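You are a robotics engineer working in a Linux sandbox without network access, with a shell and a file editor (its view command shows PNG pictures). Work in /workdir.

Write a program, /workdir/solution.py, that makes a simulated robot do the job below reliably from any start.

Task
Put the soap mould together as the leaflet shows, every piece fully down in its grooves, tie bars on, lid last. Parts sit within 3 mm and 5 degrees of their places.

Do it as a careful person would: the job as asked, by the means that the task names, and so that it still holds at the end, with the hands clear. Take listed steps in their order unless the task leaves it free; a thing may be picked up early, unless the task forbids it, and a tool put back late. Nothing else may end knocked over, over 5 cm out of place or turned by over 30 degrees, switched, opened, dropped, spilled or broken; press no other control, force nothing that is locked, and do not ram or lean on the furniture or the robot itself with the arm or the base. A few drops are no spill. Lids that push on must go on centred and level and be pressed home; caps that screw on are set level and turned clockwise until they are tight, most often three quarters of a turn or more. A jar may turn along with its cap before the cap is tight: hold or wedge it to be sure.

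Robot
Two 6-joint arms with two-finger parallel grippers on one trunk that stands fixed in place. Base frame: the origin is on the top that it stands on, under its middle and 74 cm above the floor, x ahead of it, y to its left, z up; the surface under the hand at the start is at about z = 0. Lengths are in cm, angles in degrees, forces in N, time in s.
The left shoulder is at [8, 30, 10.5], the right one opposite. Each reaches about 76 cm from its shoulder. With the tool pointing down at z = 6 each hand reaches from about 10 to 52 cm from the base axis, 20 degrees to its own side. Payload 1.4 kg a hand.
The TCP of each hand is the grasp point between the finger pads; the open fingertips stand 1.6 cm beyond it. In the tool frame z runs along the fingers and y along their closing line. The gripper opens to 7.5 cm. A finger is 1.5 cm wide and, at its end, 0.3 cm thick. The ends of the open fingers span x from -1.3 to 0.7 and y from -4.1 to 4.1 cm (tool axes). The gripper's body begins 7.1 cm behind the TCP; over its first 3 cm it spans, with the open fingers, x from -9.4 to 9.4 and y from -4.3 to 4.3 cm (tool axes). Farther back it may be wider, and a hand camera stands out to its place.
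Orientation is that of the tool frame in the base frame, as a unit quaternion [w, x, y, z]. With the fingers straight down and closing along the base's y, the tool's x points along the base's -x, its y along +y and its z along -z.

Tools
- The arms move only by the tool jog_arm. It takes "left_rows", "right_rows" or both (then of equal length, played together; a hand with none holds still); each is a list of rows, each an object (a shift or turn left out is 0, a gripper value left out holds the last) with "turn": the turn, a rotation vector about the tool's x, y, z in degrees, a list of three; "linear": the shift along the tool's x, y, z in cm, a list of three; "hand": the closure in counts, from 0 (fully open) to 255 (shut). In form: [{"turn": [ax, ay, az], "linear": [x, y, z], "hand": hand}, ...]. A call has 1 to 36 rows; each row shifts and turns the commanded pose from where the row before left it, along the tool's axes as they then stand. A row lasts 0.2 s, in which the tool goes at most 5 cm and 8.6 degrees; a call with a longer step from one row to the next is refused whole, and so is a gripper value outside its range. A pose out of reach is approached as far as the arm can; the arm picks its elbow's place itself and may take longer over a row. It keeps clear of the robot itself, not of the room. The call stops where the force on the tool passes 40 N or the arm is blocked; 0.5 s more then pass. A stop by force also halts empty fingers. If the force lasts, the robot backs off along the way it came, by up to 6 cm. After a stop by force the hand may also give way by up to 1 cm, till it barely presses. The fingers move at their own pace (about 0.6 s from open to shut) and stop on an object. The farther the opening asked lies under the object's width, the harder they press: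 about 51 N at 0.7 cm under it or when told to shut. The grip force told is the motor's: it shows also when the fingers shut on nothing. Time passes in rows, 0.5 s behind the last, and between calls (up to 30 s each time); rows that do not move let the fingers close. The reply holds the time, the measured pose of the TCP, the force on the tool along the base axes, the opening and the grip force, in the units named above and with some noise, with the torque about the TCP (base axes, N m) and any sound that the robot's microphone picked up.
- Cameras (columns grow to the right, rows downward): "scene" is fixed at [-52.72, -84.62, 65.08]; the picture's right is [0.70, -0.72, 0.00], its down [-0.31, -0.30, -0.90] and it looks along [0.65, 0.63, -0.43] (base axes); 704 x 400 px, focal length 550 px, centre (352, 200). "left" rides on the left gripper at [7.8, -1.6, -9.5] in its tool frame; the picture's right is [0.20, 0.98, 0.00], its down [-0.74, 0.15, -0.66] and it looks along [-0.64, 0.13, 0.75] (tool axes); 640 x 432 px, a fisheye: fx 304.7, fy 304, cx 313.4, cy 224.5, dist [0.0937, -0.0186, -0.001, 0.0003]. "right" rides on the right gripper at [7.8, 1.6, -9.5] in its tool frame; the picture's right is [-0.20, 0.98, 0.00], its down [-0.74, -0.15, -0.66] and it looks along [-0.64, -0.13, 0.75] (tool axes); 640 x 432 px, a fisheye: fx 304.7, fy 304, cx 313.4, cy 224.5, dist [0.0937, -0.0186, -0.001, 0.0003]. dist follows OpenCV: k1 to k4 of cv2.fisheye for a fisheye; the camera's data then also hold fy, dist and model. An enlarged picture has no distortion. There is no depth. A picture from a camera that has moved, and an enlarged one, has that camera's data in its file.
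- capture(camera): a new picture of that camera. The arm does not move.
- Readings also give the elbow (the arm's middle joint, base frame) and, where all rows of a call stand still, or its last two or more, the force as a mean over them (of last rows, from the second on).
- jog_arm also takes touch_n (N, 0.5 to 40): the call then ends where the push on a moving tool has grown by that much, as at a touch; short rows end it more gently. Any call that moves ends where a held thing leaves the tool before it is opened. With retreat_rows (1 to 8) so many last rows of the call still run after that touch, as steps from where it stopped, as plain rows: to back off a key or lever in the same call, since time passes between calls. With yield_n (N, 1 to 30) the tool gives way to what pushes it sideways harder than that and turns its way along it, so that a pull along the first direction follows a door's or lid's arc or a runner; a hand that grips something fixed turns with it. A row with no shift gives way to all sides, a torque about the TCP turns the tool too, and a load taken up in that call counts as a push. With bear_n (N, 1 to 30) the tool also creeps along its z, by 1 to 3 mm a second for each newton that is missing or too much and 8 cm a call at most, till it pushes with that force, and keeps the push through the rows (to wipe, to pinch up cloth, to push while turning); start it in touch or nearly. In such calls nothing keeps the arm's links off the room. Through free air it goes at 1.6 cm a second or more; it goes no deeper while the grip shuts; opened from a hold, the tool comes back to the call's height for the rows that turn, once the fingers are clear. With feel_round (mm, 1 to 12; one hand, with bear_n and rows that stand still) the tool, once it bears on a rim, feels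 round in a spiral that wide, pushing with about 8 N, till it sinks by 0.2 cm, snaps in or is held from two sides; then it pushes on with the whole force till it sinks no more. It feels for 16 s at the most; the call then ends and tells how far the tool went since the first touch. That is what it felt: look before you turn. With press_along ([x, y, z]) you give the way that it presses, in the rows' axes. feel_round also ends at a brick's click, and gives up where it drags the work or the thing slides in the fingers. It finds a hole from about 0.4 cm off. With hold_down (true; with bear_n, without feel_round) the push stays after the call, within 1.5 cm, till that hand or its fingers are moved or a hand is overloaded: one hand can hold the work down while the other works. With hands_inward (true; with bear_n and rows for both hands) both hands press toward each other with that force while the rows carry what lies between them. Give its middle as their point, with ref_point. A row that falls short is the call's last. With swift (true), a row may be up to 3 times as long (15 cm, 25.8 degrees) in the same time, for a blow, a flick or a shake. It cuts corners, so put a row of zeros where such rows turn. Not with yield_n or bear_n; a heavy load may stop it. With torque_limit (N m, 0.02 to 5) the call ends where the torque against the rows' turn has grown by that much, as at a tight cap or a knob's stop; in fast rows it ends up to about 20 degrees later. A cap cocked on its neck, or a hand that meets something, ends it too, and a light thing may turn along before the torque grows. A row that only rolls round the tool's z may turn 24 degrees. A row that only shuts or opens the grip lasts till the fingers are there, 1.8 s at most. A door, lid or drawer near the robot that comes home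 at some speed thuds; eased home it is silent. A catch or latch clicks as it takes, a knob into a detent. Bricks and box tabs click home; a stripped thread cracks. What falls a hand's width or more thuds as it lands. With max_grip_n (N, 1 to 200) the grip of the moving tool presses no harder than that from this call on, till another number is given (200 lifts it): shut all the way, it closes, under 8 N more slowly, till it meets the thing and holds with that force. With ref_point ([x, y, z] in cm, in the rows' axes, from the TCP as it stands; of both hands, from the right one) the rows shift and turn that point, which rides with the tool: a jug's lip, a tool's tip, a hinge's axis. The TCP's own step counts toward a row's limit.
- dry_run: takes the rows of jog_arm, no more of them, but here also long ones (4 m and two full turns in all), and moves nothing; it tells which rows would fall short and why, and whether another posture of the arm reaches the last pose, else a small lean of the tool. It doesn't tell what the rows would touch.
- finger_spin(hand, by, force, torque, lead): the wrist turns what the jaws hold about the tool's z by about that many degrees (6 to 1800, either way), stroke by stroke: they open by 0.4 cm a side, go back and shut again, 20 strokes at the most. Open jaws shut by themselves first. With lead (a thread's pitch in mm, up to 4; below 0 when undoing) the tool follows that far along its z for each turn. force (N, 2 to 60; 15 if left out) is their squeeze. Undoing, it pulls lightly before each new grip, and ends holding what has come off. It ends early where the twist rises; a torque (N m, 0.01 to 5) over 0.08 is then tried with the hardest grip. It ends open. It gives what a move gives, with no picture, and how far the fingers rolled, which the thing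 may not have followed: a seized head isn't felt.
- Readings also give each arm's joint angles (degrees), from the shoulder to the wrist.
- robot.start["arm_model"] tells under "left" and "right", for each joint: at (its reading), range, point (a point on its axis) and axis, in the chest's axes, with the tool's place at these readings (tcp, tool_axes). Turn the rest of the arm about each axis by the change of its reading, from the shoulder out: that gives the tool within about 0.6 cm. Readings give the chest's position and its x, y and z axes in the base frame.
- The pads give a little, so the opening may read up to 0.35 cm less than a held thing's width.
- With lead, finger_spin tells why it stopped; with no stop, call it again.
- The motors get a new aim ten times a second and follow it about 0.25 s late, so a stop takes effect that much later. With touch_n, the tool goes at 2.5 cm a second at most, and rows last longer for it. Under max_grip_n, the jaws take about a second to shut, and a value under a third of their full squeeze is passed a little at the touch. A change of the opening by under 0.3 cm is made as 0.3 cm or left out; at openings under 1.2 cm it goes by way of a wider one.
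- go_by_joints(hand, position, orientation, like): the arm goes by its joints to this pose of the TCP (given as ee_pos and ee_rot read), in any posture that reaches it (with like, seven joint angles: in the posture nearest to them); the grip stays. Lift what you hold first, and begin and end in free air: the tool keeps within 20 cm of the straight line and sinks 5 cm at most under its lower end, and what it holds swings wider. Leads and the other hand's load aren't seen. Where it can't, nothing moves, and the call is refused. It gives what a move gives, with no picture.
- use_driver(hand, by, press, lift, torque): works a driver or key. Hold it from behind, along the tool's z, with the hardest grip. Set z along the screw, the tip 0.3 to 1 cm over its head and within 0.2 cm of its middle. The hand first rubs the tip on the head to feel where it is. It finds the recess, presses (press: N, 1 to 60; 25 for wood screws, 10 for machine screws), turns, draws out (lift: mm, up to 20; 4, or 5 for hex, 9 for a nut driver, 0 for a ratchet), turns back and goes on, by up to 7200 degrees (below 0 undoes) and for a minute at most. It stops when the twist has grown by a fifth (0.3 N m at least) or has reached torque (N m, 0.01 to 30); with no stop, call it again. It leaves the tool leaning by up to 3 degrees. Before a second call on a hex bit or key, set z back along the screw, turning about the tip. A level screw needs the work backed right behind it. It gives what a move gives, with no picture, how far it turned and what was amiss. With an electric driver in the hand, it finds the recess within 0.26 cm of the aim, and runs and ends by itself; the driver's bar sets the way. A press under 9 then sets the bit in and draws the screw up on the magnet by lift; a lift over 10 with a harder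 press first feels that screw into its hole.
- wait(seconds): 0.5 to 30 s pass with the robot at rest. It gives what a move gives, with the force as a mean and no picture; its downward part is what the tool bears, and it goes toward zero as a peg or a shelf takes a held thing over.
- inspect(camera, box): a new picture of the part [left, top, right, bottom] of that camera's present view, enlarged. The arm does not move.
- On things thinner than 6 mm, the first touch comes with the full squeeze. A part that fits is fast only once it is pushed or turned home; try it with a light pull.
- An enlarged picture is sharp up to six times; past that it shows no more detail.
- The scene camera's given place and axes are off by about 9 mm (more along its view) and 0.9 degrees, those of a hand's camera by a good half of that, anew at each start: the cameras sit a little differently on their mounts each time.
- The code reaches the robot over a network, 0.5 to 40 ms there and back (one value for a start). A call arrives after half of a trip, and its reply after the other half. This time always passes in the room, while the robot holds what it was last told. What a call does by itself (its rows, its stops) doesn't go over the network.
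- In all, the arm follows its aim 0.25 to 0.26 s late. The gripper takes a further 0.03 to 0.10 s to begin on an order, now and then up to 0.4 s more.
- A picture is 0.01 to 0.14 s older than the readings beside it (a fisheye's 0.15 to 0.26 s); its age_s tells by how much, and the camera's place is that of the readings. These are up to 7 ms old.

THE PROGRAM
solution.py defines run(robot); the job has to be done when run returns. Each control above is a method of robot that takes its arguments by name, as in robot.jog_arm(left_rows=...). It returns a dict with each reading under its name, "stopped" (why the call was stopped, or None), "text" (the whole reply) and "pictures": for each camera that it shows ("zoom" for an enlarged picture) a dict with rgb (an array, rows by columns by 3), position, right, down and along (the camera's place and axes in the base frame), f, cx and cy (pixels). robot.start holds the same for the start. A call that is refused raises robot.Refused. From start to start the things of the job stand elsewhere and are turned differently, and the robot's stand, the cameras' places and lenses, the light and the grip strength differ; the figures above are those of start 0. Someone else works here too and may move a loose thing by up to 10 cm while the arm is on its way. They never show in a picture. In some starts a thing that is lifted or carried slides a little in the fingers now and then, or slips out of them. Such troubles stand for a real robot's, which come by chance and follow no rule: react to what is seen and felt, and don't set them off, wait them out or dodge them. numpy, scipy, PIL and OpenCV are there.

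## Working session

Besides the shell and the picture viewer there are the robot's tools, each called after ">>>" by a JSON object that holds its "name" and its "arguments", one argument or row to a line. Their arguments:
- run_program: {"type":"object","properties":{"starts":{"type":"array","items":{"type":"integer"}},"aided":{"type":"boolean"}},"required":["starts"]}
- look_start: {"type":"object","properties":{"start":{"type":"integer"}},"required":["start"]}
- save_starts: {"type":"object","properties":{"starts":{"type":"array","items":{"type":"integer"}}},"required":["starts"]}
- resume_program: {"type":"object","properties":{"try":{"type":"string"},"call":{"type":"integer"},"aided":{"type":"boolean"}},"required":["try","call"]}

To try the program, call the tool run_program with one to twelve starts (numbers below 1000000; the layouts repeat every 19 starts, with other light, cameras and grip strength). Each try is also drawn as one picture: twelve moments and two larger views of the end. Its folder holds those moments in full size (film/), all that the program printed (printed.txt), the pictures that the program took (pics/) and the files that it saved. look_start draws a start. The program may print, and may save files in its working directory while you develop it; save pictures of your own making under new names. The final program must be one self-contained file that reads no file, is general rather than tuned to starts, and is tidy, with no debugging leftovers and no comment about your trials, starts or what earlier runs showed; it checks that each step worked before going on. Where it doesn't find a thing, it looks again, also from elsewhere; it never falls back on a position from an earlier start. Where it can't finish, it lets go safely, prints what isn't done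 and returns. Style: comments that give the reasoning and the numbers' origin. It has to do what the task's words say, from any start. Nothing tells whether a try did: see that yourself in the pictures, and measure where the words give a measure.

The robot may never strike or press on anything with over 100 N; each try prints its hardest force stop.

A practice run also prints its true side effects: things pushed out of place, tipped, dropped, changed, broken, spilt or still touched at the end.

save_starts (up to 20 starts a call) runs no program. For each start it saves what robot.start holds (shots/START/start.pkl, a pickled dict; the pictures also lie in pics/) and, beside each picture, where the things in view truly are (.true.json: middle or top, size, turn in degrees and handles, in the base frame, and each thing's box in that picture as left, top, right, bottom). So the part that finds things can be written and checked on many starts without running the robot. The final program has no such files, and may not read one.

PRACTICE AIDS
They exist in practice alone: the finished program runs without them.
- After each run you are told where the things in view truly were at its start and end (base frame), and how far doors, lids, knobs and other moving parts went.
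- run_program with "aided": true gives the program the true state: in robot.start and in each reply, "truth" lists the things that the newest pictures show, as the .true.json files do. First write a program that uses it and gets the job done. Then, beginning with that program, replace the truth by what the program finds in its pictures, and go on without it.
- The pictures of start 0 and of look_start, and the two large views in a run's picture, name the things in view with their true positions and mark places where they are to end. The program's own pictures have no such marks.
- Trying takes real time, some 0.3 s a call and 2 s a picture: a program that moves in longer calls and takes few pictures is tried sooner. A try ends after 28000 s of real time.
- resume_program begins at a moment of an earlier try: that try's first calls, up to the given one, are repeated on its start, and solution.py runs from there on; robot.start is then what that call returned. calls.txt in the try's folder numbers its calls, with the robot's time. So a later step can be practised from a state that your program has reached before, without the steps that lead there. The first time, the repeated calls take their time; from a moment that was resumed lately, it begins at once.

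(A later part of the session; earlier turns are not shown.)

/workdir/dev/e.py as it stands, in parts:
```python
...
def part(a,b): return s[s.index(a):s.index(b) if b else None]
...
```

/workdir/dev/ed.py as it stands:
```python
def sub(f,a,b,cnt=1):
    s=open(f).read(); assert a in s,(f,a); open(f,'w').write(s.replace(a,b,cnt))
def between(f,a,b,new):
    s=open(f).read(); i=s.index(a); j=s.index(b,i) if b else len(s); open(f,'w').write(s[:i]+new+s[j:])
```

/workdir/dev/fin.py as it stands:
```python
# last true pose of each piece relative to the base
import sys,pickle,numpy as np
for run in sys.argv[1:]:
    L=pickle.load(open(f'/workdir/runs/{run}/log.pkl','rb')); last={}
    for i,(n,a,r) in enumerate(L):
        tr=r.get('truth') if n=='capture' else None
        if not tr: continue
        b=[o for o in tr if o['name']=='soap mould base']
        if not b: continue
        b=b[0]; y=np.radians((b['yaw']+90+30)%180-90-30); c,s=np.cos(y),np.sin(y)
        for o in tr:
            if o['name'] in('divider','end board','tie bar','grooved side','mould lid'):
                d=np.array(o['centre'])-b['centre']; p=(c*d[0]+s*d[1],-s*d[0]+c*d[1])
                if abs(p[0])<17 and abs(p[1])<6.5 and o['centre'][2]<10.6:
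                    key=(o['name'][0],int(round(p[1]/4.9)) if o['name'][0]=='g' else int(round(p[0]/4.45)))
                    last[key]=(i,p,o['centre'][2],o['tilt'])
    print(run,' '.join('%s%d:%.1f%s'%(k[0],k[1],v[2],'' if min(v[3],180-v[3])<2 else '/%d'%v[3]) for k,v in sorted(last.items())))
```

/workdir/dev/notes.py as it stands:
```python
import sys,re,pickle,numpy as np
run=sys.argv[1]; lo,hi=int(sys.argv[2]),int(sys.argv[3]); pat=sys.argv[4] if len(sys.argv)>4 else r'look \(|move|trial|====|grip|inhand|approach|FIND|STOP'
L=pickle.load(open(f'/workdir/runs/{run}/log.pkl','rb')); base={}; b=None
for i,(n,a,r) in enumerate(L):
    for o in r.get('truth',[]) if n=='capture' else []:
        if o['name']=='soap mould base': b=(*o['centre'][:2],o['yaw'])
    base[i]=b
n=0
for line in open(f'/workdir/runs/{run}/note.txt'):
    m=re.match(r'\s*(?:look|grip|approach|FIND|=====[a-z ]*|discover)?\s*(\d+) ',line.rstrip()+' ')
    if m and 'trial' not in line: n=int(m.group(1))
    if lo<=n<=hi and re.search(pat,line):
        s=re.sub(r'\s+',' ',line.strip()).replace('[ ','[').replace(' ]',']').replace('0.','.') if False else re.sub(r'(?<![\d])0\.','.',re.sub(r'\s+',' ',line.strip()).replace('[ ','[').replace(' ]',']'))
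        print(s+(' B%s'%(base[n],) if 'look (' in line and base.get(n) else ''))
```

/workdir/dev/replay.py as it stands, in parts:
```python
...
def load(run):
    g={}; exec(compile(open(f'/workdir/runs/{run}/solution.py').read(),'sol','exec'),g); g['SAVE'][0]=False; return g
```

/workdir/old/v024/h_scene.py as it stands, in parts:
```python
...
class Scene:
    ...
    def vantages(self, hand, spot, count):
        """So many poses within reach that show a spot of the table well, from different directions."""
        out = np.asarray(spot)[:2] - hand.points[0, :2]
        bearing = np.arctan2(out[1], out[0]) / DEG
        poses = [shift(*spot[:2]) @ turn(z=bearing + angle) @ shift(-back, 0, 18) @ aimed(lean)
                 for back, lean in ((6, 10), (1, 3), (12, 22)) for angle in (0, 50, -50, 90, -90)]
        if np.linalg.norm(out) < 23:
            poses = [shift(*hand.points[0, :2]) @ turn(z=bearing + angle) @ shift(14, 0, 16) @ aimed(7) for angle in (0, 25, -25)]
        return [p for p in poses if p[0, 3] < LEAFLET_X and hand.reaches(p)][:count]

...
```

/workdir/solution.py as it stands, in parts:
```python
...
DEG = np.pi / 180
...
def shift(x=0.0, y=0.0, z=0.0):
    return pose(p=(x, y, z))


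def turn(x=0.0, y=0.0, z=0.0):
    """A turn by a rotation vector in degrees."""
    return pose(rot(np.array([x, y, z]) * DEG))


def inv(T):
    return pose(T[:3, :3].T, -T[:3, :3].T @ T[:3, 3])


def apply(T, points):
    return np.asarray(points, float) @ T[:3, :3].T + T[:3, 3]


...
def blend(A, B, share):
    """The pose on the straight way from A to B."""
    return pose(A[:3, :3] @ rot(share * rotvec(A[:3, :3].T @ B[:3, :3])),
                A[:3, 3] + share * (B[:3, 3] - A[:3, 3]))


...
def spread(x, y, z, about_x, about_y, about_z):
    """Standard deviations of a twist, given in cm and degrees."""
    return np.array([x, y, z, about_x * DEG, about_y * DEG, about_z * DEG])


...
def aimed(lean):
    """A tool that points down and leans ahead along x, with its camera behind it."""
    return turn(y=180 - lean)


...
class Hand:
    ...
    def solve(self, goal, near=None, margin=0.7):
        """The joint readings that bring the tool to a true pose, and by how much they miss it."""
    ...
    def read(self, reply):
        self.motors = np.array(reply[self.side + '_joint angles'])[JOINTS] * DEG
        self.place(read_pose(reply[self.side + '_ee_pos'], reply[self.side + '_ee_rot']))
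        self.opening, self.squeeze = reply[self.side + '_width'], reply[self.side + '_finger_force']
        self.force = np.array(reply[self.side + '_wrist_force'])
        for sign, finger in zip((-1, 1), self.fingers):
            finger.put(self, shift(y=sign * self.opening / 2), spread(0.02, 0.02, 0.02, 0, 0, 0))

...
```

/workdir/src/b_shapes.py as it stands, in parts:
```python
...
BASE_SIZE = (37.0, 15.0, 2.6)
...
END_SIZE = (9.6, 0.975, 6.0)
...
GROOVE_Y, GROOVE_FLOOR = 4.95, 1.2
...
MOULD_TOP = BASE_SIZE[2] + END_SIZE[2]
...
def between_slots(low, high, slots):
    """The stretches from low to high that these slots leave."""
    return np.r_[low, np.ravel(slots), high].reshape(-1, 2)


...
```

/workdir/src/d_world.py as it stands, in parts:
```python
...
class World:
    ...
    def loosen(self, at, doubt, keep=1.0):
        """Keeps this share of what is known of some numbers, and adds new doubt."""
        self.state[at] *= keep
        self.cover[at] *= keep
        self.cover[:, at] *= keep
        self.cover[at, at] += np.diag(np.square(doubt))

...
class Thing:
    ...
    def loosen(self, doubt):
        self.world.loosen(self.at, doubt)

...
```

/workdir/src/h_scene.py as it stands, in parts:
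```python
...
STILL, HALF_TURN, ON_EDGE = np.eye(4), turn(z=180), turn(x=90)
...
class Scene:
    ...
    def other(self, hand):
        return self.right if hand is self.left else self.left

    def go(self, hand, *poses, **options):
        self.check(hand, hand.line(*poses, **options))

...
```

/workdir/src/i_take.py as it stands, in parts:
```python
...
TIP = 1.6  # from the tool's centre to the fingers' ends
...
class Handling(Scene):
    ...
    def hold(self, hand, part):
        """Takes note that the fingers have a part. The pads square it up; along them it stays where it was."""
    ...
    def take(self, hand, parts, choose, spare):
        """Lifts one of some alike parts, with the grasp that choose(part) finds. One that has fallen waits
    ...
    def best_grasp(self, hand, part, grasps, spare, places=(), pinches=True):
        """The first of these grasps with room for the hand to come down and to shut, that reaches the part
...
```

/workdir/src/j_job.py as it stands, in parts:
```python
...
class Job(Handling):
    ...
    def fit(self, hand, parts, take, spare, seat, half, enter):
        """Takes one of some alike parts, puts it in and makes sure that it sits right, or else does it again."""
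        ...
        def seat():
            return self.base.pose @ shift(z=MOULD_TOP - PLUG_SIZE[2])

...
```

```bash
cd /workdir && python3 dev/fin.py $(cd runs; ls -d 048_*) && cp -r src old/v048 && python3 - <<'E'
import pickle,numpy as np,glob,re
for d in sorted(glob.glob('runs/048_*')):
    L=pickle.load(open(d+'/log.pkl','rb'))
    out=[]
    for i,(n,k,r) in enumerate(L):
        if n=='jog_arm' and 'out of reach' in r['text']:
            out.append((i,re.findall(r'short by ([\d.]+) cm and ([\d.]+) deg',r['text']),re.findall(r'joint (\d) at',r['text'])))
    print(d[5:],len(L),sum(n=='dry_run' for n,_,_ in L),out)
E
python3 dev/notes.py 048_start133 800 900 'look|approach|grip|inhand|best|FIND|found|STOP|sits' | cut -c1-200 | head -50
```

```text
048_start101 d-2:5.4 d-1:5.4 d0:5.4 d1:5.4 d2:5.4 e-3:5.6 e3:5.6 g-1:5.8 g1:5.8 m0:10.2 t-3:9.4 t3:9.4
048_start133 d-2:5.4 d-1:5.4 d0:5.4 d1:5.4 d2:5.4 e-3:5.6 e3:5.6 g-1:5.8 g1:5.8 m0:10.2 t-3:9.4 t3:9.4
048_start134 d-2:5.4 d-1:5.4 d0:5.4 d1:5.4 d2:5.4 e-3:5.6 e3:5.6 g-1:5.8 g1:5.8 m0:10.2 t-3:9.4 t3:9.4
048_start135 d-2:5.4 d-1:5.4 d0:5.4 d1:5.4 d2:5.4 e-3:5.6 e3:5.6 g-1:5.8 g1:5.8 m0:10.2 t-3:9.4 t3:9.4
048_start136 d-2:5.4 d-1:5.4 d0:5.4 d1:5.4 d2:5.4 e-3:5.6 e3:5.6 g-1:5.8 g1:5.8 m0:10.2 t-3:9.4 t3:9.4
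048_start137 d-2:5.4 d-1:5.4 d0:5.4 d1:5.4 d2:5.4 e-3:5.6 e3:5.6 g-1:5.8 g1:5.8 m0:10.2 t-3:9.4 t3:9.4
048_start138 d-2:5.4 d-1:5.4 d0:5.4 d1:5.4 d2:5.4 e-3:5.6 e3:5.6 g-1:5.8 g1:5.8 m0:10.2 t-3:9.4 t3:9.4
048_start140 d-2:5.4 d-1:5.4 d0:5.4 d1:5.4 d2:5.4 e-3:5.6 e3:5.6 g-1:5.8 g1:5.8 m0:10.2 t-3:9.4 t3:9.4
048_start141 d-2:5.4 d-1:5.4 d0:5.4 d1:5.4 d2:5.4 e-3:5.6 e3:5.6 g-1:5.8 g1:5.8 m0:10.2 t-3:9.4 t3:9.4
048_start142 d-2:5.4 d-1:5.4 d0:5.4 d1:5.4 d2:5.4 e-3:5.6 e3:5.6 g-1:5.8 g1:5.8 m0:10.2 t-3:9.4 t3:9.4
048_start143 d-2:5.4 d-1:5.4 d0:5.4 d1:5.4 d2:5.4 e-3:5.6 e3:5.6 g-1:5.8 g1:5.8 m0:10.2 t-3:9.4 t3:9.4
048_start144 d-2:5.4 d-1:5.4 d0:5.4 d1:5.4 d2:5.4 e-3:5.6 e3:5.6 g-1:5.8 g1:5.8 m0:10.2 t-3:9.4 t3:9.4
048_start101 627 4 [(168, [('1.0', '1.0')], ['4'])]
048_start133 900 307 []
048_start134 590 4 []
048_start135 576 8 []
048_start136 549 6 []
048_start137 592 8 []
048_start138 587 8 []
048_start140 928 336 []
048_start141 619 6 [(166, [('0.7', '0.0')], ['4'])]
048_start142 592 4 []
048_start143 612 26 []
048_start144 592 4 []
best 800 lid [2] of 32 lean 0
FIND 800 lid
look 802 left .85 416 inn [.13 .13 .01 -.04 -.21 -.29] chi 5.5
look 804 left .82 294 inn [.1 .06 -.02 .09 -.02 -.02] chi 2.4
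look 806 left .86 303 inn [.14 .09 .11 .26 -.2 -.15] chi 3.3
found [.03 .01 .03 .03 .14 .16] cpu 6 err [.03 -.06 -.] tilt 0/0
best 806 lid [2] of 32 lean 0
look 809 left .84 522 inn [.08 .05 .06 -. -.1 -.01] chi 3.0
look 811 left .81 387 inn [.14 -.01 .04 -.03 -.14 -.02] chi 3.4
look 813 left .85 283 inn [.05 .04 -.02 -. -.33 -.39] chi 3.8
approach 813 lid True [-.04 .1 -.08 .75 .18 -.13] grasp [. . 3.45] 130
grip 814 (0,) 2.88 51.3
STOPPED 816 clock: 714.4
FIND 817 lid
look 820 left .82 403 inn [.11 .04 .1 .05 -.21 .] chi 2.8
look 822 left .82 306 inn [.08 .07 -.03 . -.06 -.16] chi 1.9
look 824 left .79 150 inn [.05 .11 .08 .11 -.08 .06] chi 2.0 ['stand']
found [-.29 .02 1.42 -.07 -.05 -.17] cpu 8 err [.09 -.14 -.01] tilt 0/0
best 824 lid [2] of 32 lean -0
FIND 824 lid
look 826 left .84 408 inn [.08 .04 .09 -.03 -.16 -.1] chi 2.5
look 828 left .82 305 inn [.1 .09 .02 .01 -.14 .11] chi 2.6
look 830 left .81 145 inn [.11 .03 .01 .09 -.09 -.1] chi 2.1 ['stand']
found [.15 .01 -.06 .14 .19 .01] cpu 7 err [.24 -.13 -.07] tilt 0/0
best 830 lid [2] of 32 lean 0
look 833 left .86 524 inn [.09 .01 .12 .11 -.04 -.1] chi 3.7
look 835 left .82 400 inn [.07 .01 .04 -.06 -.04 .01] chi 2.5
look 837 left .86 297 inn [.1 .03 -.02 -.1 -.26 -.23] chi 3.7
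approach 838 lid True [.04 -.02 .01 .77 .39 .41] grasp [. . 3.45] 130
grip 839 (0,) 2.88 51.0
look 842 left .93 541 inn [.03 -.12 .04 -.02 .26 -.04] chi 4.1
look 848 right .90 1046 inn [-.07 -.01 -.14 -.06 -.14 .03] chi 5.1
look 849 left .98 212 inn [.03 .07 .11 .01 .06 -.14] chi 3.8 ['side']
look 856 right .89 1082 inn [-.02 .01 .01 -.01 .08 -.03] chi 5.5
look 857 left .90 288 inn [.05 -.02 .07 .06 -.04 -.07] chi 2.3
857 look (.06 .05) far [.07 .05 1.69] near [.07 .06 1.83] roll .4 F [1.1 .2 -.9] tilt [-.1 -1.6] ERR [.08 .04 .06] tilt 1/1 B(30.2, 5.7, 150.0)
look 862 right .87 1115 inn [-. . . . .04 -.01] chi 2.6
look 863 left .89 272 inn [.06 .04 .03 -.03 -.06 .01] chi 3.0
863 look (-.01 -.01) far [.09 .04 2.37] near [.09 .04 2.26] roll .2 F [1.1 -.4 -.8] tilt [-. -1.5] ERR [.08 .03 .02] tilt 1/1 B(30.2, 5.7, 150.0)
look 867 right .87 1095 inn [.01 -.02 -. -.01 -.03 -.02] chi 2.8
look 868 left .90 278 inn [.03 .03 .03 .02 -.2 .01] chi 1.7
868 look (-.02 -.06) far [-. -.15 2.09] near [-. -.04 2.04] roll .3 F [1.1 -.4 -1.3] tilt [-.1 -1.4] ERR [.03 .03 .06] tilt 0/1 B(30.2, 5.7, 150.0)
look 872 right .88 1091 inn [-. -. -. . .01 .01] chi 1.8
look 873 left .97 236 inn [.03 .02 .02 -.05 -.16 -.04] chi 7.6 ['side']
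873 look (-.06 .06) far [-.01 -.11 1.99] near [-.01 .01 1.95] roll .2 F [1.1 . -2.6] tilt [-. -1.3] ERR [.02 .08 .07] tilt 0/0 B(30.2, 5.7, 150.0)
look 878 right .92 723 inn [. -. -.01 -.01 .02 -.] chi 1.7 ['side']
look 879 left .98 340 inn [.05 .03 .03 .16 -.17 -.06] chi 3.4
879 look (-.02 .06) far [-.07 -.06 .75] near [-.07 .12 .85] roll .4 F [.9 -.9 -1.1] tilt [-. 1.8] ERR [.02 .07 .1] tilt 1/1 B(30.2, 5.7, 150.0)
look 883 right .91 719 inn [. -.01 .01 .01 -.01 -.02] chi 2.0 ['side']
look 884 left .98 335 inn [.01 .03 .05 -.01 -.2 .] chi 3.7
```

View /workdir/runs/048_start140/film.png

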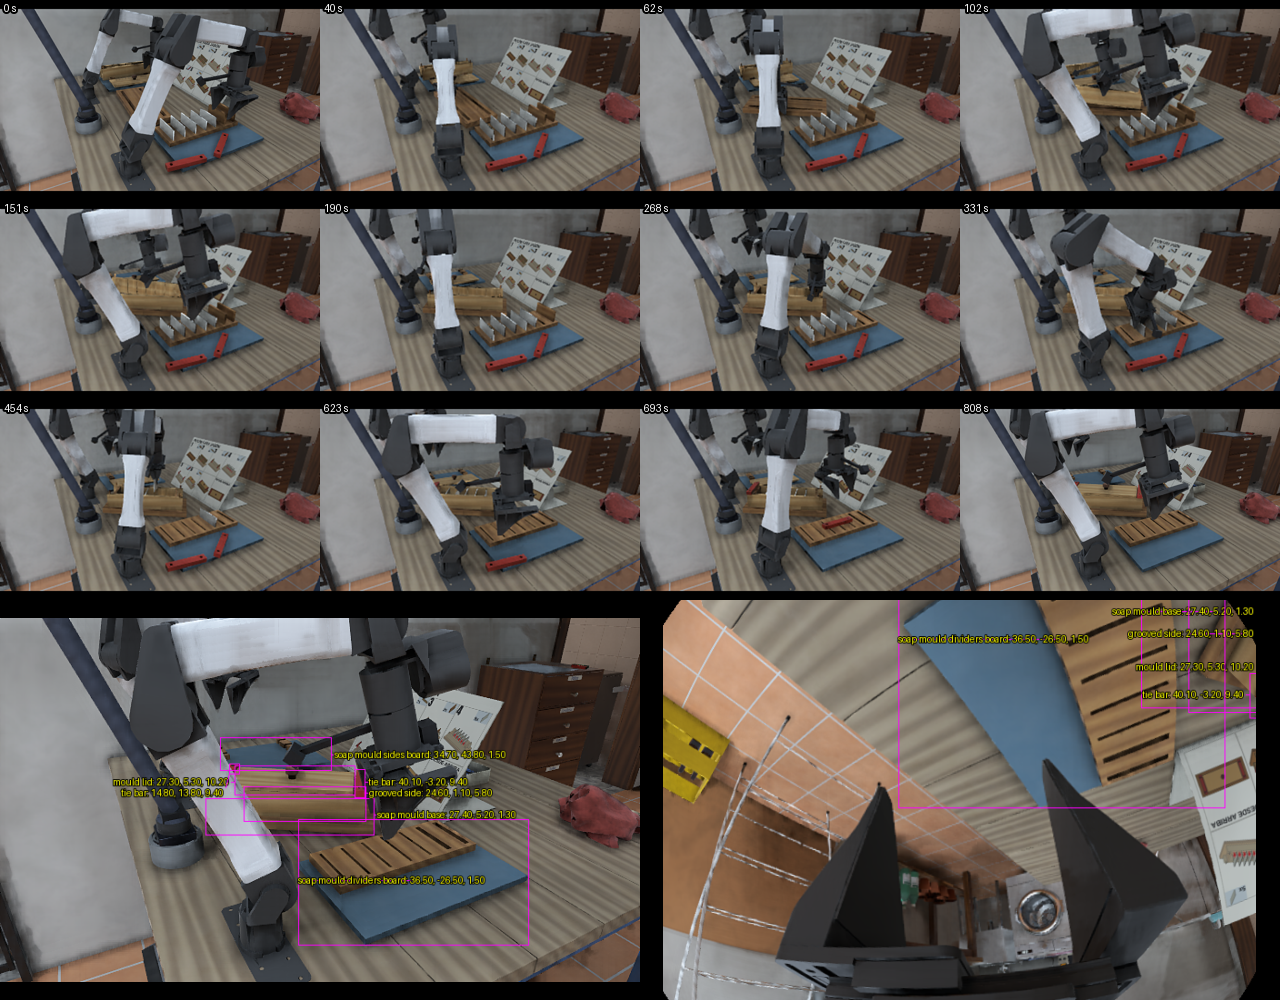

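View /workdir/start0/pics/000_scene.png

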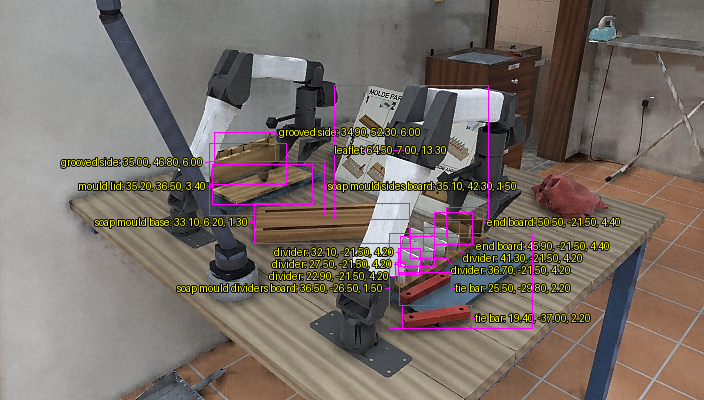

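```bash
cd /workdir && awk 'length>124{print FILENAME":"FNR": "length": "$0}' src/*.py
```

```text
src/b_shapes.py:165: 134:     holders = [block(around(x, 3), y, (BOARD_TOP, HOLDER_TOP), 'beech') for x in (-11.1, 11.1) for y in between_slots(*length, slots)]
src/d_world.py:93: 126:     return then, [then @ inv(camera.local) @ thing.local if thing.parent is camera.parent else thing.pose for thing in things]
src/h_scene.py:159: 139:             shift(z=depth / 2) @ turn(y=sign * tilt), shift(z=depth - 0.6) @ turn(x=sign * 18), shift(z=depth - 0.4) @ turn(x=sign * 36))]]
src/h_scene.py:164: 126:         for hand, things, bearings in ((left, [self.base], (-50, -70, -30)), (left, [self.stand, self.lid], (20, 0, 35, -20)),
src/h_scene.py:181: 125:             other.loosen(spread(0.03, 0.05, 0, 3, 0, 0.3) * (thing in self.thin and other.parent in (self.stand, self.rack)))
src/i_take.py:126: 130:         self.go(hand, shift(z=6.5 if holder is self.base else 2.5) @ (stood @ inv(part.local) if holder else hand.pose), pace=0.8)
src/i_take.py:146: 131:         places = [board.pose @ home @ shift(*-apply(lie, part.shape.middle)[:2], -apply(lie, part.shape.corners)[:, 2].min()) @ lie
src/i_take.py:186: 132:         """Draws a lying part 3 cm with the lowest corner of the shut fingers: away from what is in the way, and to easier reach."""
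src/i_take.py:198: 133:         touch = self.touch(hand, part, [start @ turn(z=np.arctan2(out[1], out[0]) / DEG + aside) @ aimed(lean) @ shift(-0.7, 0, -TIP)
src/i_take.py:242: 139:                           for lean in (0, 10, -10, 20, -20, 35, -35) for along in (-2.5, -3.9, 0, 2.5, 3.9) for flip in (STILL, HALF_TURN)]
src/i_take.py:252: 129:         ends = sorted((STILL, HALF_TURN), key=lambda end: (inv(part.local @ end) @ shift(z=-9))[0, 3])[:1 + (part in self.sides)]
src/j_job.py:34: 133:             return all(self.base_room(blend(start, end, k / 8)) > least for start, end in zip([now, *way], way) for k in range(1, 9))
src/j_job.py:62: 128:                 solved = [hold[0].solve(stop @ hold[1], margin=5) for stop in (base.pose, blend(base.pose, way[-1], 0.5), *way)]
src/j_job.py:117: 135:             self.reconsider(self.watcher or hand, fit.pictures[0], part, [left, shift(z=1) @ place], spread(0.3, 0.15, 0.5, 1.5, 3, 1))
src/j_job.py:126: 137:             return part.known and (np.abs(apply(inv(self.base.pose) @ part.pose, part.shape.middle)) < np.divide(BASE_SIZE, 2))[:2].all()
src/j_job.py:161: 125:         self.fit(self.right, plates, self.take_thin, 1.8, partial(self.across, x, BASE_SIZE[2]), END_SIZE[0] / 2, seat_plate)
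src/j_job.py:194: 127:         self.fit(self.right, self.ties, partial(self.take_tie, x), 1.6, partial(self.across, x, MOULD_TOP), GROOVE_Y, seat_tie)
src/j_job.py:205: 125:             self.take(hand, lids, lambda lid: self.best_grasp(hand, lid, grasps, spare, [seat(), seat() @ HALF_TURN]), spare)
```

```bash
cd /workdir/src && python3 - <<'E'
import sys; sys.path.insert(0,'../dev')
from ed import *
sub('b_shapes.py',"'beech') for x in (-11.1, 11.1) for y in between_slots(*length, slots)]","'beech')\n               for x in (-11.1, 11.1) for y in between_slots(*length, slots)]")
sub('d_world.py',"if thing.parent is camera.parent else thing.pose for thing in things]","if thing.parent is camera.parent else thing.pose\n                  for thing in things]")
sub('h_scene.py',"shift(z=depth - 0.6) @ turn(x=sign * 18), shift(z=depth - 0.4)","shift(z=depth - 0.6) @ turn(x=sign * 18),\n            shift(z=depth - 0.4)")
sub('h_scene.py',"(-50, -70, -30)), (left, [self.stand","(-50, -70, -30)),\n                                       (left, [self.stand")
sub('h_scene.py',"""            other.loosen(spread(0.03, 0.05, 0, 3, 0, 0.3) * (thing in self.thin and other.parent in (self.stand, self.rack)))""",
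"""            if thing in self.thin and other.parent in (self.stand, self.rack):
                other.loosen(spread(0.03, 0.05, 0, 3, 0, 0.3))""")
sub('i_take.py',"""        self.go(hand, shift(z=6.5 if holder is self.base else 2.5) @ (stood @ inv(part.local) if holder else hand.pose), pace=0.8)""",
"""        below = stood @ inv(part.local) if holder else hand.pose
        self.go(hand, shift(z=6.5 if holder is self.base else 2.5) @ below, pace=0.8)""")
sub('i_take.py',"""        places = [board.pose @ home @ shift(*-apply(lie, part.shape.middle)[:2], -apply(lie, part.shape.corners)[:, 2].min()) @ lie
                  for lie in lies]""","""        places = [board.pose @ home @ shift(*-apply(lie, part.shape.middle)[:2])
                  @ shift(z=-apply(lie, part.shape.corners)[:, 2].min()) @ lie for lie in lies]""")
sub('i_take.py',"shut fingers: away from what is in the way, and to easier reach.","shut fingers: away from what is\n        in the way, and to easier reach.")
sub('i_take.py',"""        touch = self.touch(hand, part, [start @ turn(z=np.arctan2(out[1], out[0]) / DEG + aside) @ aimed(lean) @ shift(-0.7, 0, -TIP)""",
"""        bearing = np.arctan2(out[1], out[0]) / DEG
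        touch = self.touch(hand, part, [start @ turn(z=bearing + aside) @ aimed(lean) @ shift(-0.7, 0, -TIP)""")
sub('i_take.py',"for along in (-2.5, -3.9, 0, 2.5, 3.9) for flip in (STILL, HALF_TURN)]","for along in (-2.5, -3.9, 0, 2.5, 3.9)\n                          for flip in (STILL, HALF_TURN)]")
sub('i_take.py',"""        ends = sorted((STILL, HALF_TURN), key=lambda end: (inv(part.local @ end) @ shift(z=-9))[0, 3])[:1 + (part in self.sides)]""",
"""        ends = sorted((STILL, HALF_TURN), key=lambda end: (inv(part.local @ end) @ shift(z=-9))[0, 3])
        ends = ends if part in self.sides else ends[:1]""")
sub('j_job.py',"> least for start, end in zip([now, *way], way) for k in range(1, 9))","> least\n                       for start, end in zip([now, *way], way) for k in range(1, 9))")
sub('j_job.py',"""                solved = [hold[0].solve(stop @ hold[1], margin=5) for stop in (base.pose, blend(base.pose, way[-1], 0.5), *way)]""",
"""                stops = base.pose, blend(base.pose, way[-1], 0.5), *way
                solved = [hold[0].solve(stop @ hold[1], margin=5) for stop in stops]""")
sub('j_job.py',"[left, shift(z=1) @ place], spread(0.3,","[left, shift(z=1) @ place],\n                            spread(0.3,")
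sub('j_job.py',"""            return part.known and (np.abs(apply(inv(self.base.pose) @ part.pose, part.shape.middle)) < np.divide(BASE_SIZE, 2))[:2].all()""",
"""            if not part.known:
                return False
            middle = apply(inv(self.base.pose) @ part.pose, part.shape.middle)
            return (np.abs(middle[:2]) < np.divide(BASE_SIZE[:2], 2)).all()""")
sub('j_job.py',"""        self.fit(self.right, plates, self.take_thin, 1.8, partial(self.across, x, BASE_SIZE[2]), END_SIZE[0] / 2, seat_plate)""",
"""        slot = partial(self.across, x, BASE_SIZE[2])
        self.fit(self.right, plates, self.take_thin, 1.8, slot, END_SIZE[0] / 2, seat_plate)""")
sub('j_job.py',"""        self.fit(self.right, self.ties, partial(self.take_tie, x), 1.6, partial(self.across, x, MOULD_TOP), GROOVE_Y, seat_tie)""",
"""        pins = partial(self.across, x, MOULD_TOP)
        self.fit(self.right, self.ties, partial(self.take_tie, x), 1.6, pins, GROOVE_Y, seat_tie)""")
sub('j_job.py',"""            self.take(hand, lids, lambda lid: self.best_grasp(hand, lid, grasps, spare, [seat(), seat() @ HALF_TURN]), spare)""",
"""            places = [seat(), seat() @ HALF_TURN]
            self.take(hand, lids, lambda lid: self.best_grasp(hand, lid, grasps, spare, places), spare)""")
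E
cd .. && diff -r old/v048 src | grep -c '^>' ; cat src/[a-z]_*.py > solution.py && python3 -c "
import ast; ast.parse(open('solution.py').read()); import solution" && wc -l solution.py && awk 'length>124' solution.py | wc -l; grep -nE 'open\(|pickle|DEBUG|truth|imwrite|start [0-9]|trial' solution.py; md5sum solution.py; cp solution.py old/final_a.py
```

```text
38
2187 solution.py
0
da6cc959cca67c57f691d43560b448df  solution.py
```

>>> {"name": "run_program", "arguments": {
  "starts": [201,202,203,204,205,206,207,208,209,210,211,212],
  "aided": false
}}

```text
start 201: the program ran to its end; ended at 762 s after 632 calls; force stops 0; side effects: none; picture: runs/049_start201/film.png
truly, at the start (base frame, cm): soap mould base middle [31.8, 2.3, 1.3], turned 163.0 degrees; grooved side middle [33.7, 51.5, 6.0], turned 5.0 degrees; grooved side middle [34.2, 46.0, 6.0], turned -175.0 degrees; mould lid middle [38.1, 27.2, 3.0], turned 178.0 degrees; end board middle [50.5, -21.5, 4.4], turned 0.0 degrees; end board middle [45.9, -21.5, 4.4], turned 0.0 degrees; divider middle [41.3, -21.5, 4.2], turned 0.0 degrees; divider middle [36.7, -21.5, 4.2], turned 0.0 degrees; divider middle [32.1, -21.5, 4.2], turned 0.0 degrees; divider middle [27.5, -21.5, 4.2], turned 0.0 degrees; divider middle [22.9, -21.5, 4.2], turned 0.0 degrees; tie bar middle [43.7, -31.0, 2.2], turned -78.0 degrees; tie bar middle [37.3, -36.8, 2.2], turned -88.0 degrees; soap mould dividers board middle [36.5, -26.5, 1.5], turned -90.0 degrees; soap mould sides board middle [34.5, 41.5, 1.5], turned -85.0 degrees; leaflet middle [64.5, 7.0, 13.3], turned -90.0 degrees
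truly, at the end (base frame, cm): soap mould base middle [27.4, 6.0, 1.3], turned 146.0 degrees; grooved side middle [30.2, 10.1, 5.8], turned -34.0 degrees; grooved side middle [24.6, 1.8, 5.8], turned 146.0 degrees; mould lid middle [27.5, 6.0, 10.2], turned 147.0 degrees; tie bar middle [40.1, -2.5, 9.4], turned -34.0 degrees; tie bar middle [14.6, 14.4, 9.4], turned -34.0 degrees; soap mould sides board middle [34.5, 41.5, 1.5], turned -85.0 degrees; soap mould dividers board middle [36.5, -26.5, 1.5], turned -90.0 degrees
The soap mould is put together.

start 202: the program ran to its end; ended at 742 s after 584 calls; force stops 0; side effects: none; picture: runs/049_start202/film.png
truly, at the start (base frame, cm): soap mould base middle [29.4, 7.3, 1.3], turned -27.0 degrees; grooved side middle [35.3, 53.9, 6.0], turned 5.0 degrees; grooved side middle [35.8, 48.5, 6.0], turned -175.0 degrees; mould lid middle [36.8, 38.2, 3.4], turned 5.0 degrees; end board middle [49.8, -20.3, 4.4], turned -5.0 degrees; end board middle [45.2, -19.9, 4.4], turned -5.0 degrees; divider middle [40.6, -19.5, 4.2], turned -5.0 degrees; divider middle [36.0, -19.1, 4.2], turned -5.0 degrees; divider middle [31.5, -18.7, 4.2], turned -5.0 degrees; divider middle [26.9, -18.3, 4.2], turned -5.0 degrees; divider middle [22.3, -18.0, 4.2], turned -5.0 degrees; tie bar middle [20.3, -31.4, 2.2], turned -176.0 degrees; tie bar middle [51.0, -31.9, 2.2], turned -75.0 degrees; soap mould dividers board middle [35.4, -24.1, 1.5], turned -95.0 degrees; soap mould sides board middle [36.2, 44.0, 1.5], turned -85.0 degrees; leaflet middle [64.5, 7.0, 13.3], turned -90.0 degrees
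truly, at the end (base frame, cm): soap mould base middle [29.2, 6.2, 1.3], turned -33.0 degrees; grooved side middle [31.9, 10.4, 5.8], turned -33.0 degrees; grooved side middle [26.5, 2.1, 5.8], turned 147.0 degrees; mould lid middle [29.3, 6.1, 10.2], turned -33.0 degrees; tie bar middle [16.4, 14.6, 9.4], turned -33.0 degrees; tie bar middle [42.0, -2.0, 9.4], turned -33.0 degrees; soap mould sides board middle [36.2, 44.0, 1.5], turned -85.0 degrees; soap mould dividers board middle [35.4, -24.1, 1.5], turned -95.0 degrees
The soap mould is put together.

start 203: the program ran to its end; ended at 759 s after 562 calls; force stops 0; side effects: none; picture: runs/049_start203/film.png
truly, at the start (base frame, cm): soap mould base middle [28.6, 4.9, 1.3], turned 177.0 degrees; grooved side middle [35.6, 51.1, 6.0], turned -4.0 degrees; grooved side middle [35.2, 45.6, 6.0], turned 176.0 degrees; mould lid middle [35.5, 26.5, 3.2], turned -156.0 degrees; end board middle [52.3, -22.3, 4.4], turned -1.0 degrees; end board middle [47.7, -22.2, 4.4], turned -1.0 degrees; divider middle [43.1, -22.1, 4.2], turned -1.0 degrees; divider middle [38.5, -22.0, 4.2], turned -1.0 degrees; divider middle [33.9, -21.8, 4.2], turned -1.0 degrees; divider middle [29.3, -21.7, 4.2], turned -1.0 degrees; divider middle [24.7, -21.6, 4.2], turned -1.0 degrees; tie bar middle [34.5, -38.1, 2.2], turned 102.0 degrees; tie bar middle [50.4, -30.6, 2.2], turned 94.0 degrees; soap mould dividers board middle [38.1, -26.9, 1.5], turned -91.0 degrees; soap mould sides board middle [34.9, 41.1, 1.5], turned -94.0 degrees; leaflet middle [64.5, 7.0, 13.3], turned -90.0 degrees
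truly, at the end (base frame, cm): soap mould base middle [28.4, 3.1, 1.3], turned 147.0 degrees; grooved side middle [31.1, 7.3, 5.8], turned -33.0 degrees; grooved side middle [25.7, -1.1, 5.8], turned 147.0 degrees; mould lid middle [28.5, 3.0, 10.2], turned 147.0 degrees; tie bar middle [15.6, 11.4, 9.4], turned 147.0 degrees; tie bar middle [41.2, -5.2, 9.4], turned 147.0 degrees; soap mould sides board middle [34.9, 41.1, 1.5], turned -94.0 degrees; soap mould dividers board middle [38.1, -26.9, 1.5], turned -91.0 degrees
The soap mould is put together.

start 204: the program ran to its end; ended at 716 s after 541 calls; force stops 0; side effects: none; picture: runs/049_start204/film.png
truly, at the start (base frame, cm): soap mould base middle [27.3, 7.2, 1.3], turned 15.0 degrees; grooved side middle [35.1, 52.9, 6.0], turned -2.0 degrees; grooved side middle [34.9, 47.4, 6.0], turned 178.0 degrees; mould lid middle [34.6, 37.1, 3.4], turned -2.0 degrees; end board middle [50.5, -21.5, 4.4], turned 0.0 degrees; end board middle [45.9, -21.5, 4.4], turned 0.0 degrees; divider middle [41.3, -21.5, 4.2], turned 0.0 degrees; divider middle [36.7, -21.5, 4.2], turned 0.0 degrees; divider middle [32.1, -21.5, 4.2], turned 0.0 degrees; divider middle [27.5, -21.5, 4.2], turned 0.0 degrees; divider middle [22.9, -21.5, 4.2], turned 0.0 degrees; tie bar middle [22.7, -36.7, 2.2], turned 121.0 degrees; tie bar middle [51.0, -37.3, 2.2], turned 153.0 degrees; soap mould dividers board middle [36.5, -26.5, 1.5], turned -90.0 degrees; soap mould sides board middle [34.8, 42.9, 1.5], turned -92.0 degrees; leaflet middle [64.5, 7.0, 13.3], turned -90.0 degrees
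truly, at the end (base frame, cm): soap mould base middle [29.5, 6.6, 1.3], turned -31.0 degrees; grooved side middle [32.2, 10.8, 5.8], turned -31.0 degrees; grooved side middle [26.9, 2.3, 5.8], turned 149.0 degrees; mould lid middle [29.5, 6.5, 10.2], turned -31.0 degrees; tie bar middle [16.5, 14.5, 9.4], turned 148.0 degrees; tie bar middle [42.6, -1.4, 9.4], turned 148.0 degrees; soap mould sides board middle [34.8, 42.9, 1.5], turned -92.0 degrees; soap mould dividers board middle [36.5, -26.5, 1.5], turned -90.0 degrees
The soap mould is put together.

start 205: the program ran to its end; ended at 835 s after 608 calls; force stops 0; side effects: none; picture: runs/049_start205/film.png
truly, at the start (base frame, cm): soap mould base middle [31.4, 11.6, 1.3], turned -82.0 degrees; grooved side middle [35.6, 58.8, 6.0], turned 2.0 degrees; grooved side middle [35.8, 53.3, 6.0], turned -178.0 degrees; mould lid middle [36.1, 43.0, 3.4], turned 2.0 degrees; end board middle [50.5, -17.3, 4.4], turned 1.0 degrees; end board middle [45.9, -17.3, 4.4], turned 1.0 degrees; divider middle [41.3, -17.4, 4.2], turned 1.0 degrees; divider middle [36.7, -17.5, 4.2], turned 1.0 degrees; divider middle [32.1, -17.5, 4.2], turned 1.0 degrees; divider middle [27.5, -17.6, 4.2], turned 1.0 degrees; divider middle [22.9, -17.7, 4.2], turned 1.0 degrees; tie bar middle [20.5, -31.3, 2.2], turned 37.0 degrees; tie bar middle [52.9, -30.0, 2.2], turned 41.0 degrees; soap mould dividers board middle [36.6, -22.5, 1.5], turned -89.0 degrees; soap mould sides board middle [35.9, 48.8, 1.5], turned -88.0 degrees; leaflet middle [64.5, 12.0, 13.3], turned -90.0 degrees
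truly, at the end (base frame, cm): soap mould base middle [29.9, 8.3, 1.3], turned -30.0 degrees; grooved side middle [32.5, 12.6, 5.8], turned -30.0 degrees; grooved side middle [27.4, 4.0, 5.8], turned 150.0 degrees; mould lid middle [29.9, 8.4, 10.2], turned -30.0 degrees; tie bar middle [43.2, 0.8, 9.4], turned 149.0 degrees; tie bar middle [16.7, 15.9, 9.4], turned 149.0 degrees; soap mould sides board middle [35.9, 48.8, 1.5], turned -88.0 degrees; soap mould dividers board middle [36.6, -22.5, 1.5], turned -89.0 degrees
The soap mould is put together.

start 206: the program ran to its end; ended at 731 s after 531 calls; force stops 0; side effects: none; picture: runs/049_start206/film.png
truly, at the start (base frame, cm): soap mould base middle [27.0, 6.6, 1.3], turned -7.0 degrees; grooved side middle [32.8, 44.8, 6.0], turned 10.0 degrees; grooved side middle [33.8, 39.4, 6.0], turned -170.0 degrees; mould lid middle [35.6, 29.2, 3.4], turned 10.0 degrees; end board middle [51.8, -32.9, 4.4], turned -2.0 degrees; end board middle [47.2, -32.8, 4.4], turned -2.0 degrees; divider middle [42.6, -32.7, 4.2], turned -2.0 degrees; divider middle [38.0, -32.5, 4.2], turned -2.0 degrees; divider middle [33.4, -32.4, 4.2], turned -2.0 degrees; divider middle [28.8, -32.3, 4.2], turned -2.0 degrees; divider middle [24.2, -32.2, 4.2], turned -2.0 degrees; tie bar middle [23.9, -42.2, 2.2], turned 110.0 degrees; tie bar middle [50.5, -45.4, 2.2], turned 5.0 degrees; soap mould sides board middle [34.6, 34.9, 1.5], turned -80.0 degrees; soap mould dividers board middle [37.7, -37.5, 1.5], turned -92.0 degrees; leaflet middle [64.5, -3.0, 13.3], turned -90.0 degrees
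truly, at the end (base frame, cm): soap mould base middle [27.3, 3.0, 1.3], turned -30.0 degrees; grooved side middle [29.9, 7.2, 5.8], turned -30.0 degrees; grooved side middle [24.8, -1.3, 5.8], turned 150.0 degrees; mould lid middle [27.2, 3.0, 10.2], turned -30.0 degrees; tie bar middle [14.2, 10.7, 9.4], turned 149.0 degrees; tie bar middle [40.5, -4.8, 9.4], turned 149.0 degrees; soap mould sides board middle [34.6, 34.9, 1.5], turned -80.0 degrees; soap mould dividers board middle [37.7, -37.5, 1.5], turned -92.0 degrees
The soap mould is put together.

start 207: the program ran to its end; ended at 708 s after 562 calls; force stops 0; side effects: none; picture: runs/049_start207/film.png
truly, at the start (base frame, cm): soap mould base middle [26.6, 11.2, 1.3], turned 170.0 degrees; grooved side middle [34.2, 57.7, 6.0], turned 4.0 degrees; grooved side middle [34.6, 52.2, 6.0], turned -176.0 degrees; mould lid middle [35.3, 41.9, 3.4], turned 4.0 degrees; end board middle [48.1, -19.6, 4.4], turned -3.0 degrees; end board middle [43.6, -19.3, 4.4], turned -3.0 degrees; divider middle [39.0, -19.1, 4.2], turned -3.0 degrees; divider middle [34.4, -18.8, 4.2], turned -3.0 degrees; divider middle [29.8, -18.6, 4.2], turned -3.0 degrees; divider middle [25.2, -18.4, 4.2], turned -3.0 degrees; divider middle [20.6, -18.1, 4.2], turned -3.0 degrees; tie bar middle [18.9, -31.8, 2.2], turned -36.0 degrees; tie bar middle [47.4, -31.3, 2.2], turned -135.0 degrees; soap mould dividers board middle [33.9, -23.8, 1.5], turned -93.0 degrees; soap mould sides board middle [34.9, 47.7, 1.5], turned -86.0 degrees; leaflet middle [59.5, 12.0, 13.3], turned -90.0 degrees
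truly, at the end (base frame, cm): soap mould base middle [28.2, 7.0, 1.3], turned 148.0 degrees; grooved side middle [30.8, 11.2, 5.8], turned -32.0 degrees; grooved side middle [25.5, 2.9, 5.8], turned 148.0 degrees; mould lid middle [28.1, 7.0, 10.2], turned -32.0 degrees; tie bar middle [41.1, -1.1, 9.4], turned -33.0 degrees; tie bar middle [15.2, 15.1, 9.4], turned -32.0 degrees; soap mould dividers board middle [33.8, -24.2, 1.5], turned -94.0 degrees; soap mould sides board middle [34.9, 47.7, 1.5], turned -86.0 degrees
The soap mould is put together.

start 208: the program ran to its end; ended at 811 s after 622 calls; force stops 0; side effects: none; picture: runs/049_start208/film.png
truly, at the start (base frame, cm): soap mould base middle [29.2, -1.2, 1.3], turned -143.0 degrees; grooved side middle [38.1, 43.6, 6.0], turned 7.0 degrees; grooved side middle [38.8, 38.1, 6.0], turned -173.0 degrees; mould lid middle [40.1, 27.9, 3.4], turned 7.0 degrees; end board middle [50.5, -31.5, 4.4], turned 0.0 degrees; end board middle [45.9, -31.5, 4.4], turned 0.0 degrees; divider middle [41.3, -31.5, 4.2], turned 0.0 degrees; divider middle [36.7, -31.5, 4.2], turned 0.0 degrees; divider middle [32.1, -31.5, 4.2], turned 0.0 degrees; divider middle [27.5, -31.5, 4.2], turned 0.0 degrees; divider middle [22.9, -31.5, 4.2], turned 0.0 degrees; tie bar middle [18.3, -45.4, 2.0], turned -146.0 degrees; tie bar middle [48.3, -45.5, 2.2], turned 149.0 degrees; soap mould sides board middle [39.3, 33.7, 1.5], turned -83.0 degrees; soap mould dividers board middle [36.5, -36.5, 1.5], turned -90.0 degrees; leaflet middle [64.5, -3.0, 13.3], turned -90.0 degrees
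truly, at the end (base frame, cm): soap mould base middle [28.2, 3.4, 1.3], turned 148.0 degrees; grooved side middle [30.9, 7.5, 5.8], turned -32.0 degrees; grooved side middle [25.5, -0.8, 5.8], turned 148.0 degrees; mould lid middle [28.2, 3.3, 10.2], turned -32.0 degrees; tie bar middle [41.2, -4.8, 9.4], turned -32.0 degrees; tie bar middle [15.2, 11.4, 9.4], turned -32.0 degrees; soap mould dividers board middle [36.5, -36.5, 1.5], turned -90.0 degrees; soap mould sides board middle [39.3, 33.7, 1.5], turned -83.0 degrees
The soap mould is put together.

start 209: the program ran to its end; ended at 798 s after 856 calls; force stops 0; side effects: none; picture: runs/049_start209/film.png
truly, at the start (base frame, cm): soap mould base middle [33.1, 6.2, 1.3], turned 141.0 degrees; grooved side middle [34.9, 52.3, 6.0], turned 1.0 degrees; grooved side middle [35.0, 46.8, 6.0], turned -179.0 degrees; mould lid middle [35.2, 36.5, 3.4], turned 1.0 degrees; end board middle [50.5, -21.5, 4.4], turned 0.0 degrees; end board middle [45.9, -21.5, 4.4], turned 0.0 degrees; divider middle [41.3, -21.5, 4.2], turned 0.0 degrees; divider middle [36.7, -21.5, 4.2], turned 0.0 degrees; divider middle [32.1, -21.5, 4.2], turned 0.0 degrees; divider middle [27.5, -21.5, 4.2], turned 0.0 degrees; divider middle [22.9, -21.5, 4.2], turned 0.0 degrees; tie bar middle [19.4, -37.0, 2.2], turned -121.0 degrees; tie bar middle [25.5, -29.8, 2.2], turned -95.0 degrees; soap mould dividers board middle [36.5, -26.5, 1.5], turned -90.0 degrees; soap mould sides board middle [35.1, 42.3, 1.5], turned -89.0 degrees; leaflet middle [64.5, 7.0, 13.3], turned -90.0 degrees
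truly, at the end (base frame, cm): soap mould base middle [30.1, 5.6, 1.3], turned 150.0 degrees; grooved side middle [32.6, 9.8, 5.8], turned -30.0 degrees; grooved side middle [27.6, 1.3, 5.8], turned 150.0 degrees; mould lid middle [30.2, 5.5, 10.2], turned -30.0 degrees; tie bar middle [43.4, -2.2, 9.4], turned -31.0 degrees; tie bar middle [16.9, 13.2, 9.4], turned -31.0 degrees; soap mould sides board middle [35.1, 42.3, 1.5], turned -89.0 degrees; soap mould dividers board middle [36.5, -26.5, 1.5], turned -90.0 degrees
The soap mould is put together.

start 210: the program ran to its end; ended at 759 s after 603 calls; force stops 0; side effects: none; picture: runs/049_start210/film.png
truly, at the start (base frame, cm): soap mould base middle [29.2, 5.2, 1.3], turned 22.0 degrees; grooved side middle [41.6, 53.4, 6.0], turned 5.0 degrees; grooved side middle [42.1, 47.9, 6.0], turned -175.0 degrees; mould lid middle [43.1, 37.6, 3.4], turned 5.0 degrees; end board middle [50.2, -21.7, 4.4], turned 3.0 degrees; end board middle [45.6, -22.0, 4.4], turned 3.0 degrees; divider middle [41.0, -22.2, 4.2], turned 3.0 degrees; divider middle [36.4, -22.5, 4.2], turned 3.0 degrees; divider middle [31.8, -22.8, 4.2], turned 3.0 degrees; divider middle [27.2, -23.0, 4.2], turned 3.0 degrees; divider middle [22.6, -23.3, 4.2], turned 3.0 degrees; tie bar middle [33.4, -36.3, 2.2], turned -153.0 degrees; tie bar middle [51.5, -36.2, 2.2], turned -39.0 degrees; soap mould dividers board middle [36.5, -27.5, 1.5], turned -87.0 degrees; soap mould sides board middle [42.5, 43.4, 1.5], turned -85.0 degrees; leaflet middle [64.5, 7.0, 13.3], turned -90.0 degrees
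truly, at the end (base frame, cm): soap mould base middle [28.4, 5.6, 1.3], turned -32.0 degrees; grooved side middle [31.1, 9.7, 5.8], turned -32.0 degrees; grooved side middle [25.8, 1.4, 5.8], turned 148.0 degrees; mould lid middle [28.5, 5.5, 10.2], turned -32.0 degrees; end board middle [17.0, 12.8, 5.6], turned -33.0 degrees; tie bar middle [15.5, 13.8, 9.4], turned -33.0 degrees; tie bar middle [41.3, -2.7, 9.4], turned -33.0 degrees; soap mould dividers board middle [36.5, -27.5, 1.5], turned -87.0 degrees; soap mould sides board middle [42.5, 43.4, 1.5], turned -85.0 degrees
Trying again: the end board met something before it was lined up
The soap mould is put together.

start 211: the program ran to its end; ended at 828 s after 596 calls; force stops 0; side effects: none; picture: runs/049_start211/film.png
truly, at the start (base frame, cm): soap mould base middle [32.5, 2.8, 1.3], turned 157.0 degrees; grooved side middle [34.3, 46.0, 6.0], turned 3.0 degrees; grooved side middle [34.6, 40.6, 6.0], turned -177.0 degrees; mould lid middle [35.2, 30.3, 3.4], turned 3.0 degrees; end board middle [50.5, -26.5, 4.4], turned 0.0 degrees; end board middle [45.9, -26.5, 4.4], turned 0.0 degrees; divider middle [41.3, -26.5, 4.2], turned 0.0 degrees; divider middle [36.7, -26.5, 4.2], turned 0.0 degrees; divider middle [32.1, -26.5, 4.2], turned 0.0 degrees; divider middle [27.5, -26.5, 4.2], turned 0.0 degrees; divider middle [22.9, -26.5, 4.2], turned 0.0 degrees; tie bar middle [22.1, -41.6, 2.2], turned -13.0 degrees; tie bar middle [55.9, -32.4, 1.1], turned 91.0 degrees; soap mould dividers board middle [36.5, -31.5, 1.5], turned -90.0 degrees; soap mould sides board middle [34.9, 36.1, 1.5], turned -87.0 degrees; leaflet middle [64.5, 2.0, 13.3], turned -90.0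 degrees
truly, at the end (base frame, cm): soap mould base middle [29.5, 6.0, 1.3], turned 155.0 degrees; grooved side middle [31.7, 10.5, 5.8], turned -25.0 degrees; grooved side middle [27.3, 1.5, 5.8], turned 155.0 degrees; mould lid middle [29.5, 5.8, 10.2], turned -25.0 degrees; end board middle [17.3, 11.7, 5.6], turned -26.0 degrees; tie bar middle [15.6, 12.5, 9.4], turned 154.0 degrees; tie bar middle [43.3, -0.6, 9.4], turned 154.0 degrees; soap mould dividers board middle [36.5, -31.5, 1.5], turned -90.0 degrees; soap mould sides board middle [34.9, 36.1, 1.5], turned -87.0 degrees
The soap mould is put together.

start 212: the program ran to its end; ended at 725 s after 564 calls; force stops 0; side effects: none; picture: runs/049_start212/film.png
truly, at the start (base frame, cm): soap mould base middle [25.8, 6.7, 1.3], turned -31.0 degrees; grooved side middle [39.3, 54.1, 6.0], turned 8.0 degrees; grooved side middle [40.1, 48.6, 6.0], turned -172.0 degrees; mould lid middle [40.3, 37.6, 3.4], turned -1.0 degrees; end board middle [50.0, -20.7, 4.4], turned 1.0 degrees; end board middle [45.4, -20.8, 4.4], turned 1.0 degrees; divider middle [40.8, -20.9, 4.2], turned 1.0 degrees; divider middle [36.2, -21.0, 4.2], turned 1.0 degrees; divider middle [31.6, -21.1, 4.2], turned 1.0 degrees; divider middle [27.0, -21.2, 4.2], turned 1.0 degrees; divider middle [22.4, -21.3, 4.2], turned 1.0 degrees; tie bar middle [26.2, -38.3, 2.0], turned 41.0 degrees; tie bar middle [42.1, -35.5, 2.2], turned -120.0 degrees; soap mould dividers board middle [36.1, -26.0, 1.5], turned -89.0 degrees; soap mould sides board middle [40.7, 44.2, 1.5], turned -82.0 degrees; leaflet middle [64.5, 7.0, 13.3], turned -90.0 degrees
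truly, at the end (base frame, cm): soap mould base middle [25.8, 6.7, 1.3], turned -31.0 degrees; grooved side middle [28.3, 10.9, 5.8], turned -31.0 degrees; grooved side middle [23.2, 2.5, 5.8], turned 149.0 degrees; mould lid middle [25.8, 6.6, 10.2], turned -31.0 degrees; tie bar middle [12.7, 14.5, 9.4], turned 148.0 degrees; tie bar middle [38.8, -1.2, 9.4], turned -31.0 degrees; soap mould dividers board middle [36.1, -26.0, 1.5], turned -89.0 degrees; soap mould sides board middle [40.7, 44.2, 1.5], turned -82.0 degrees
The soap mould is put together.
```

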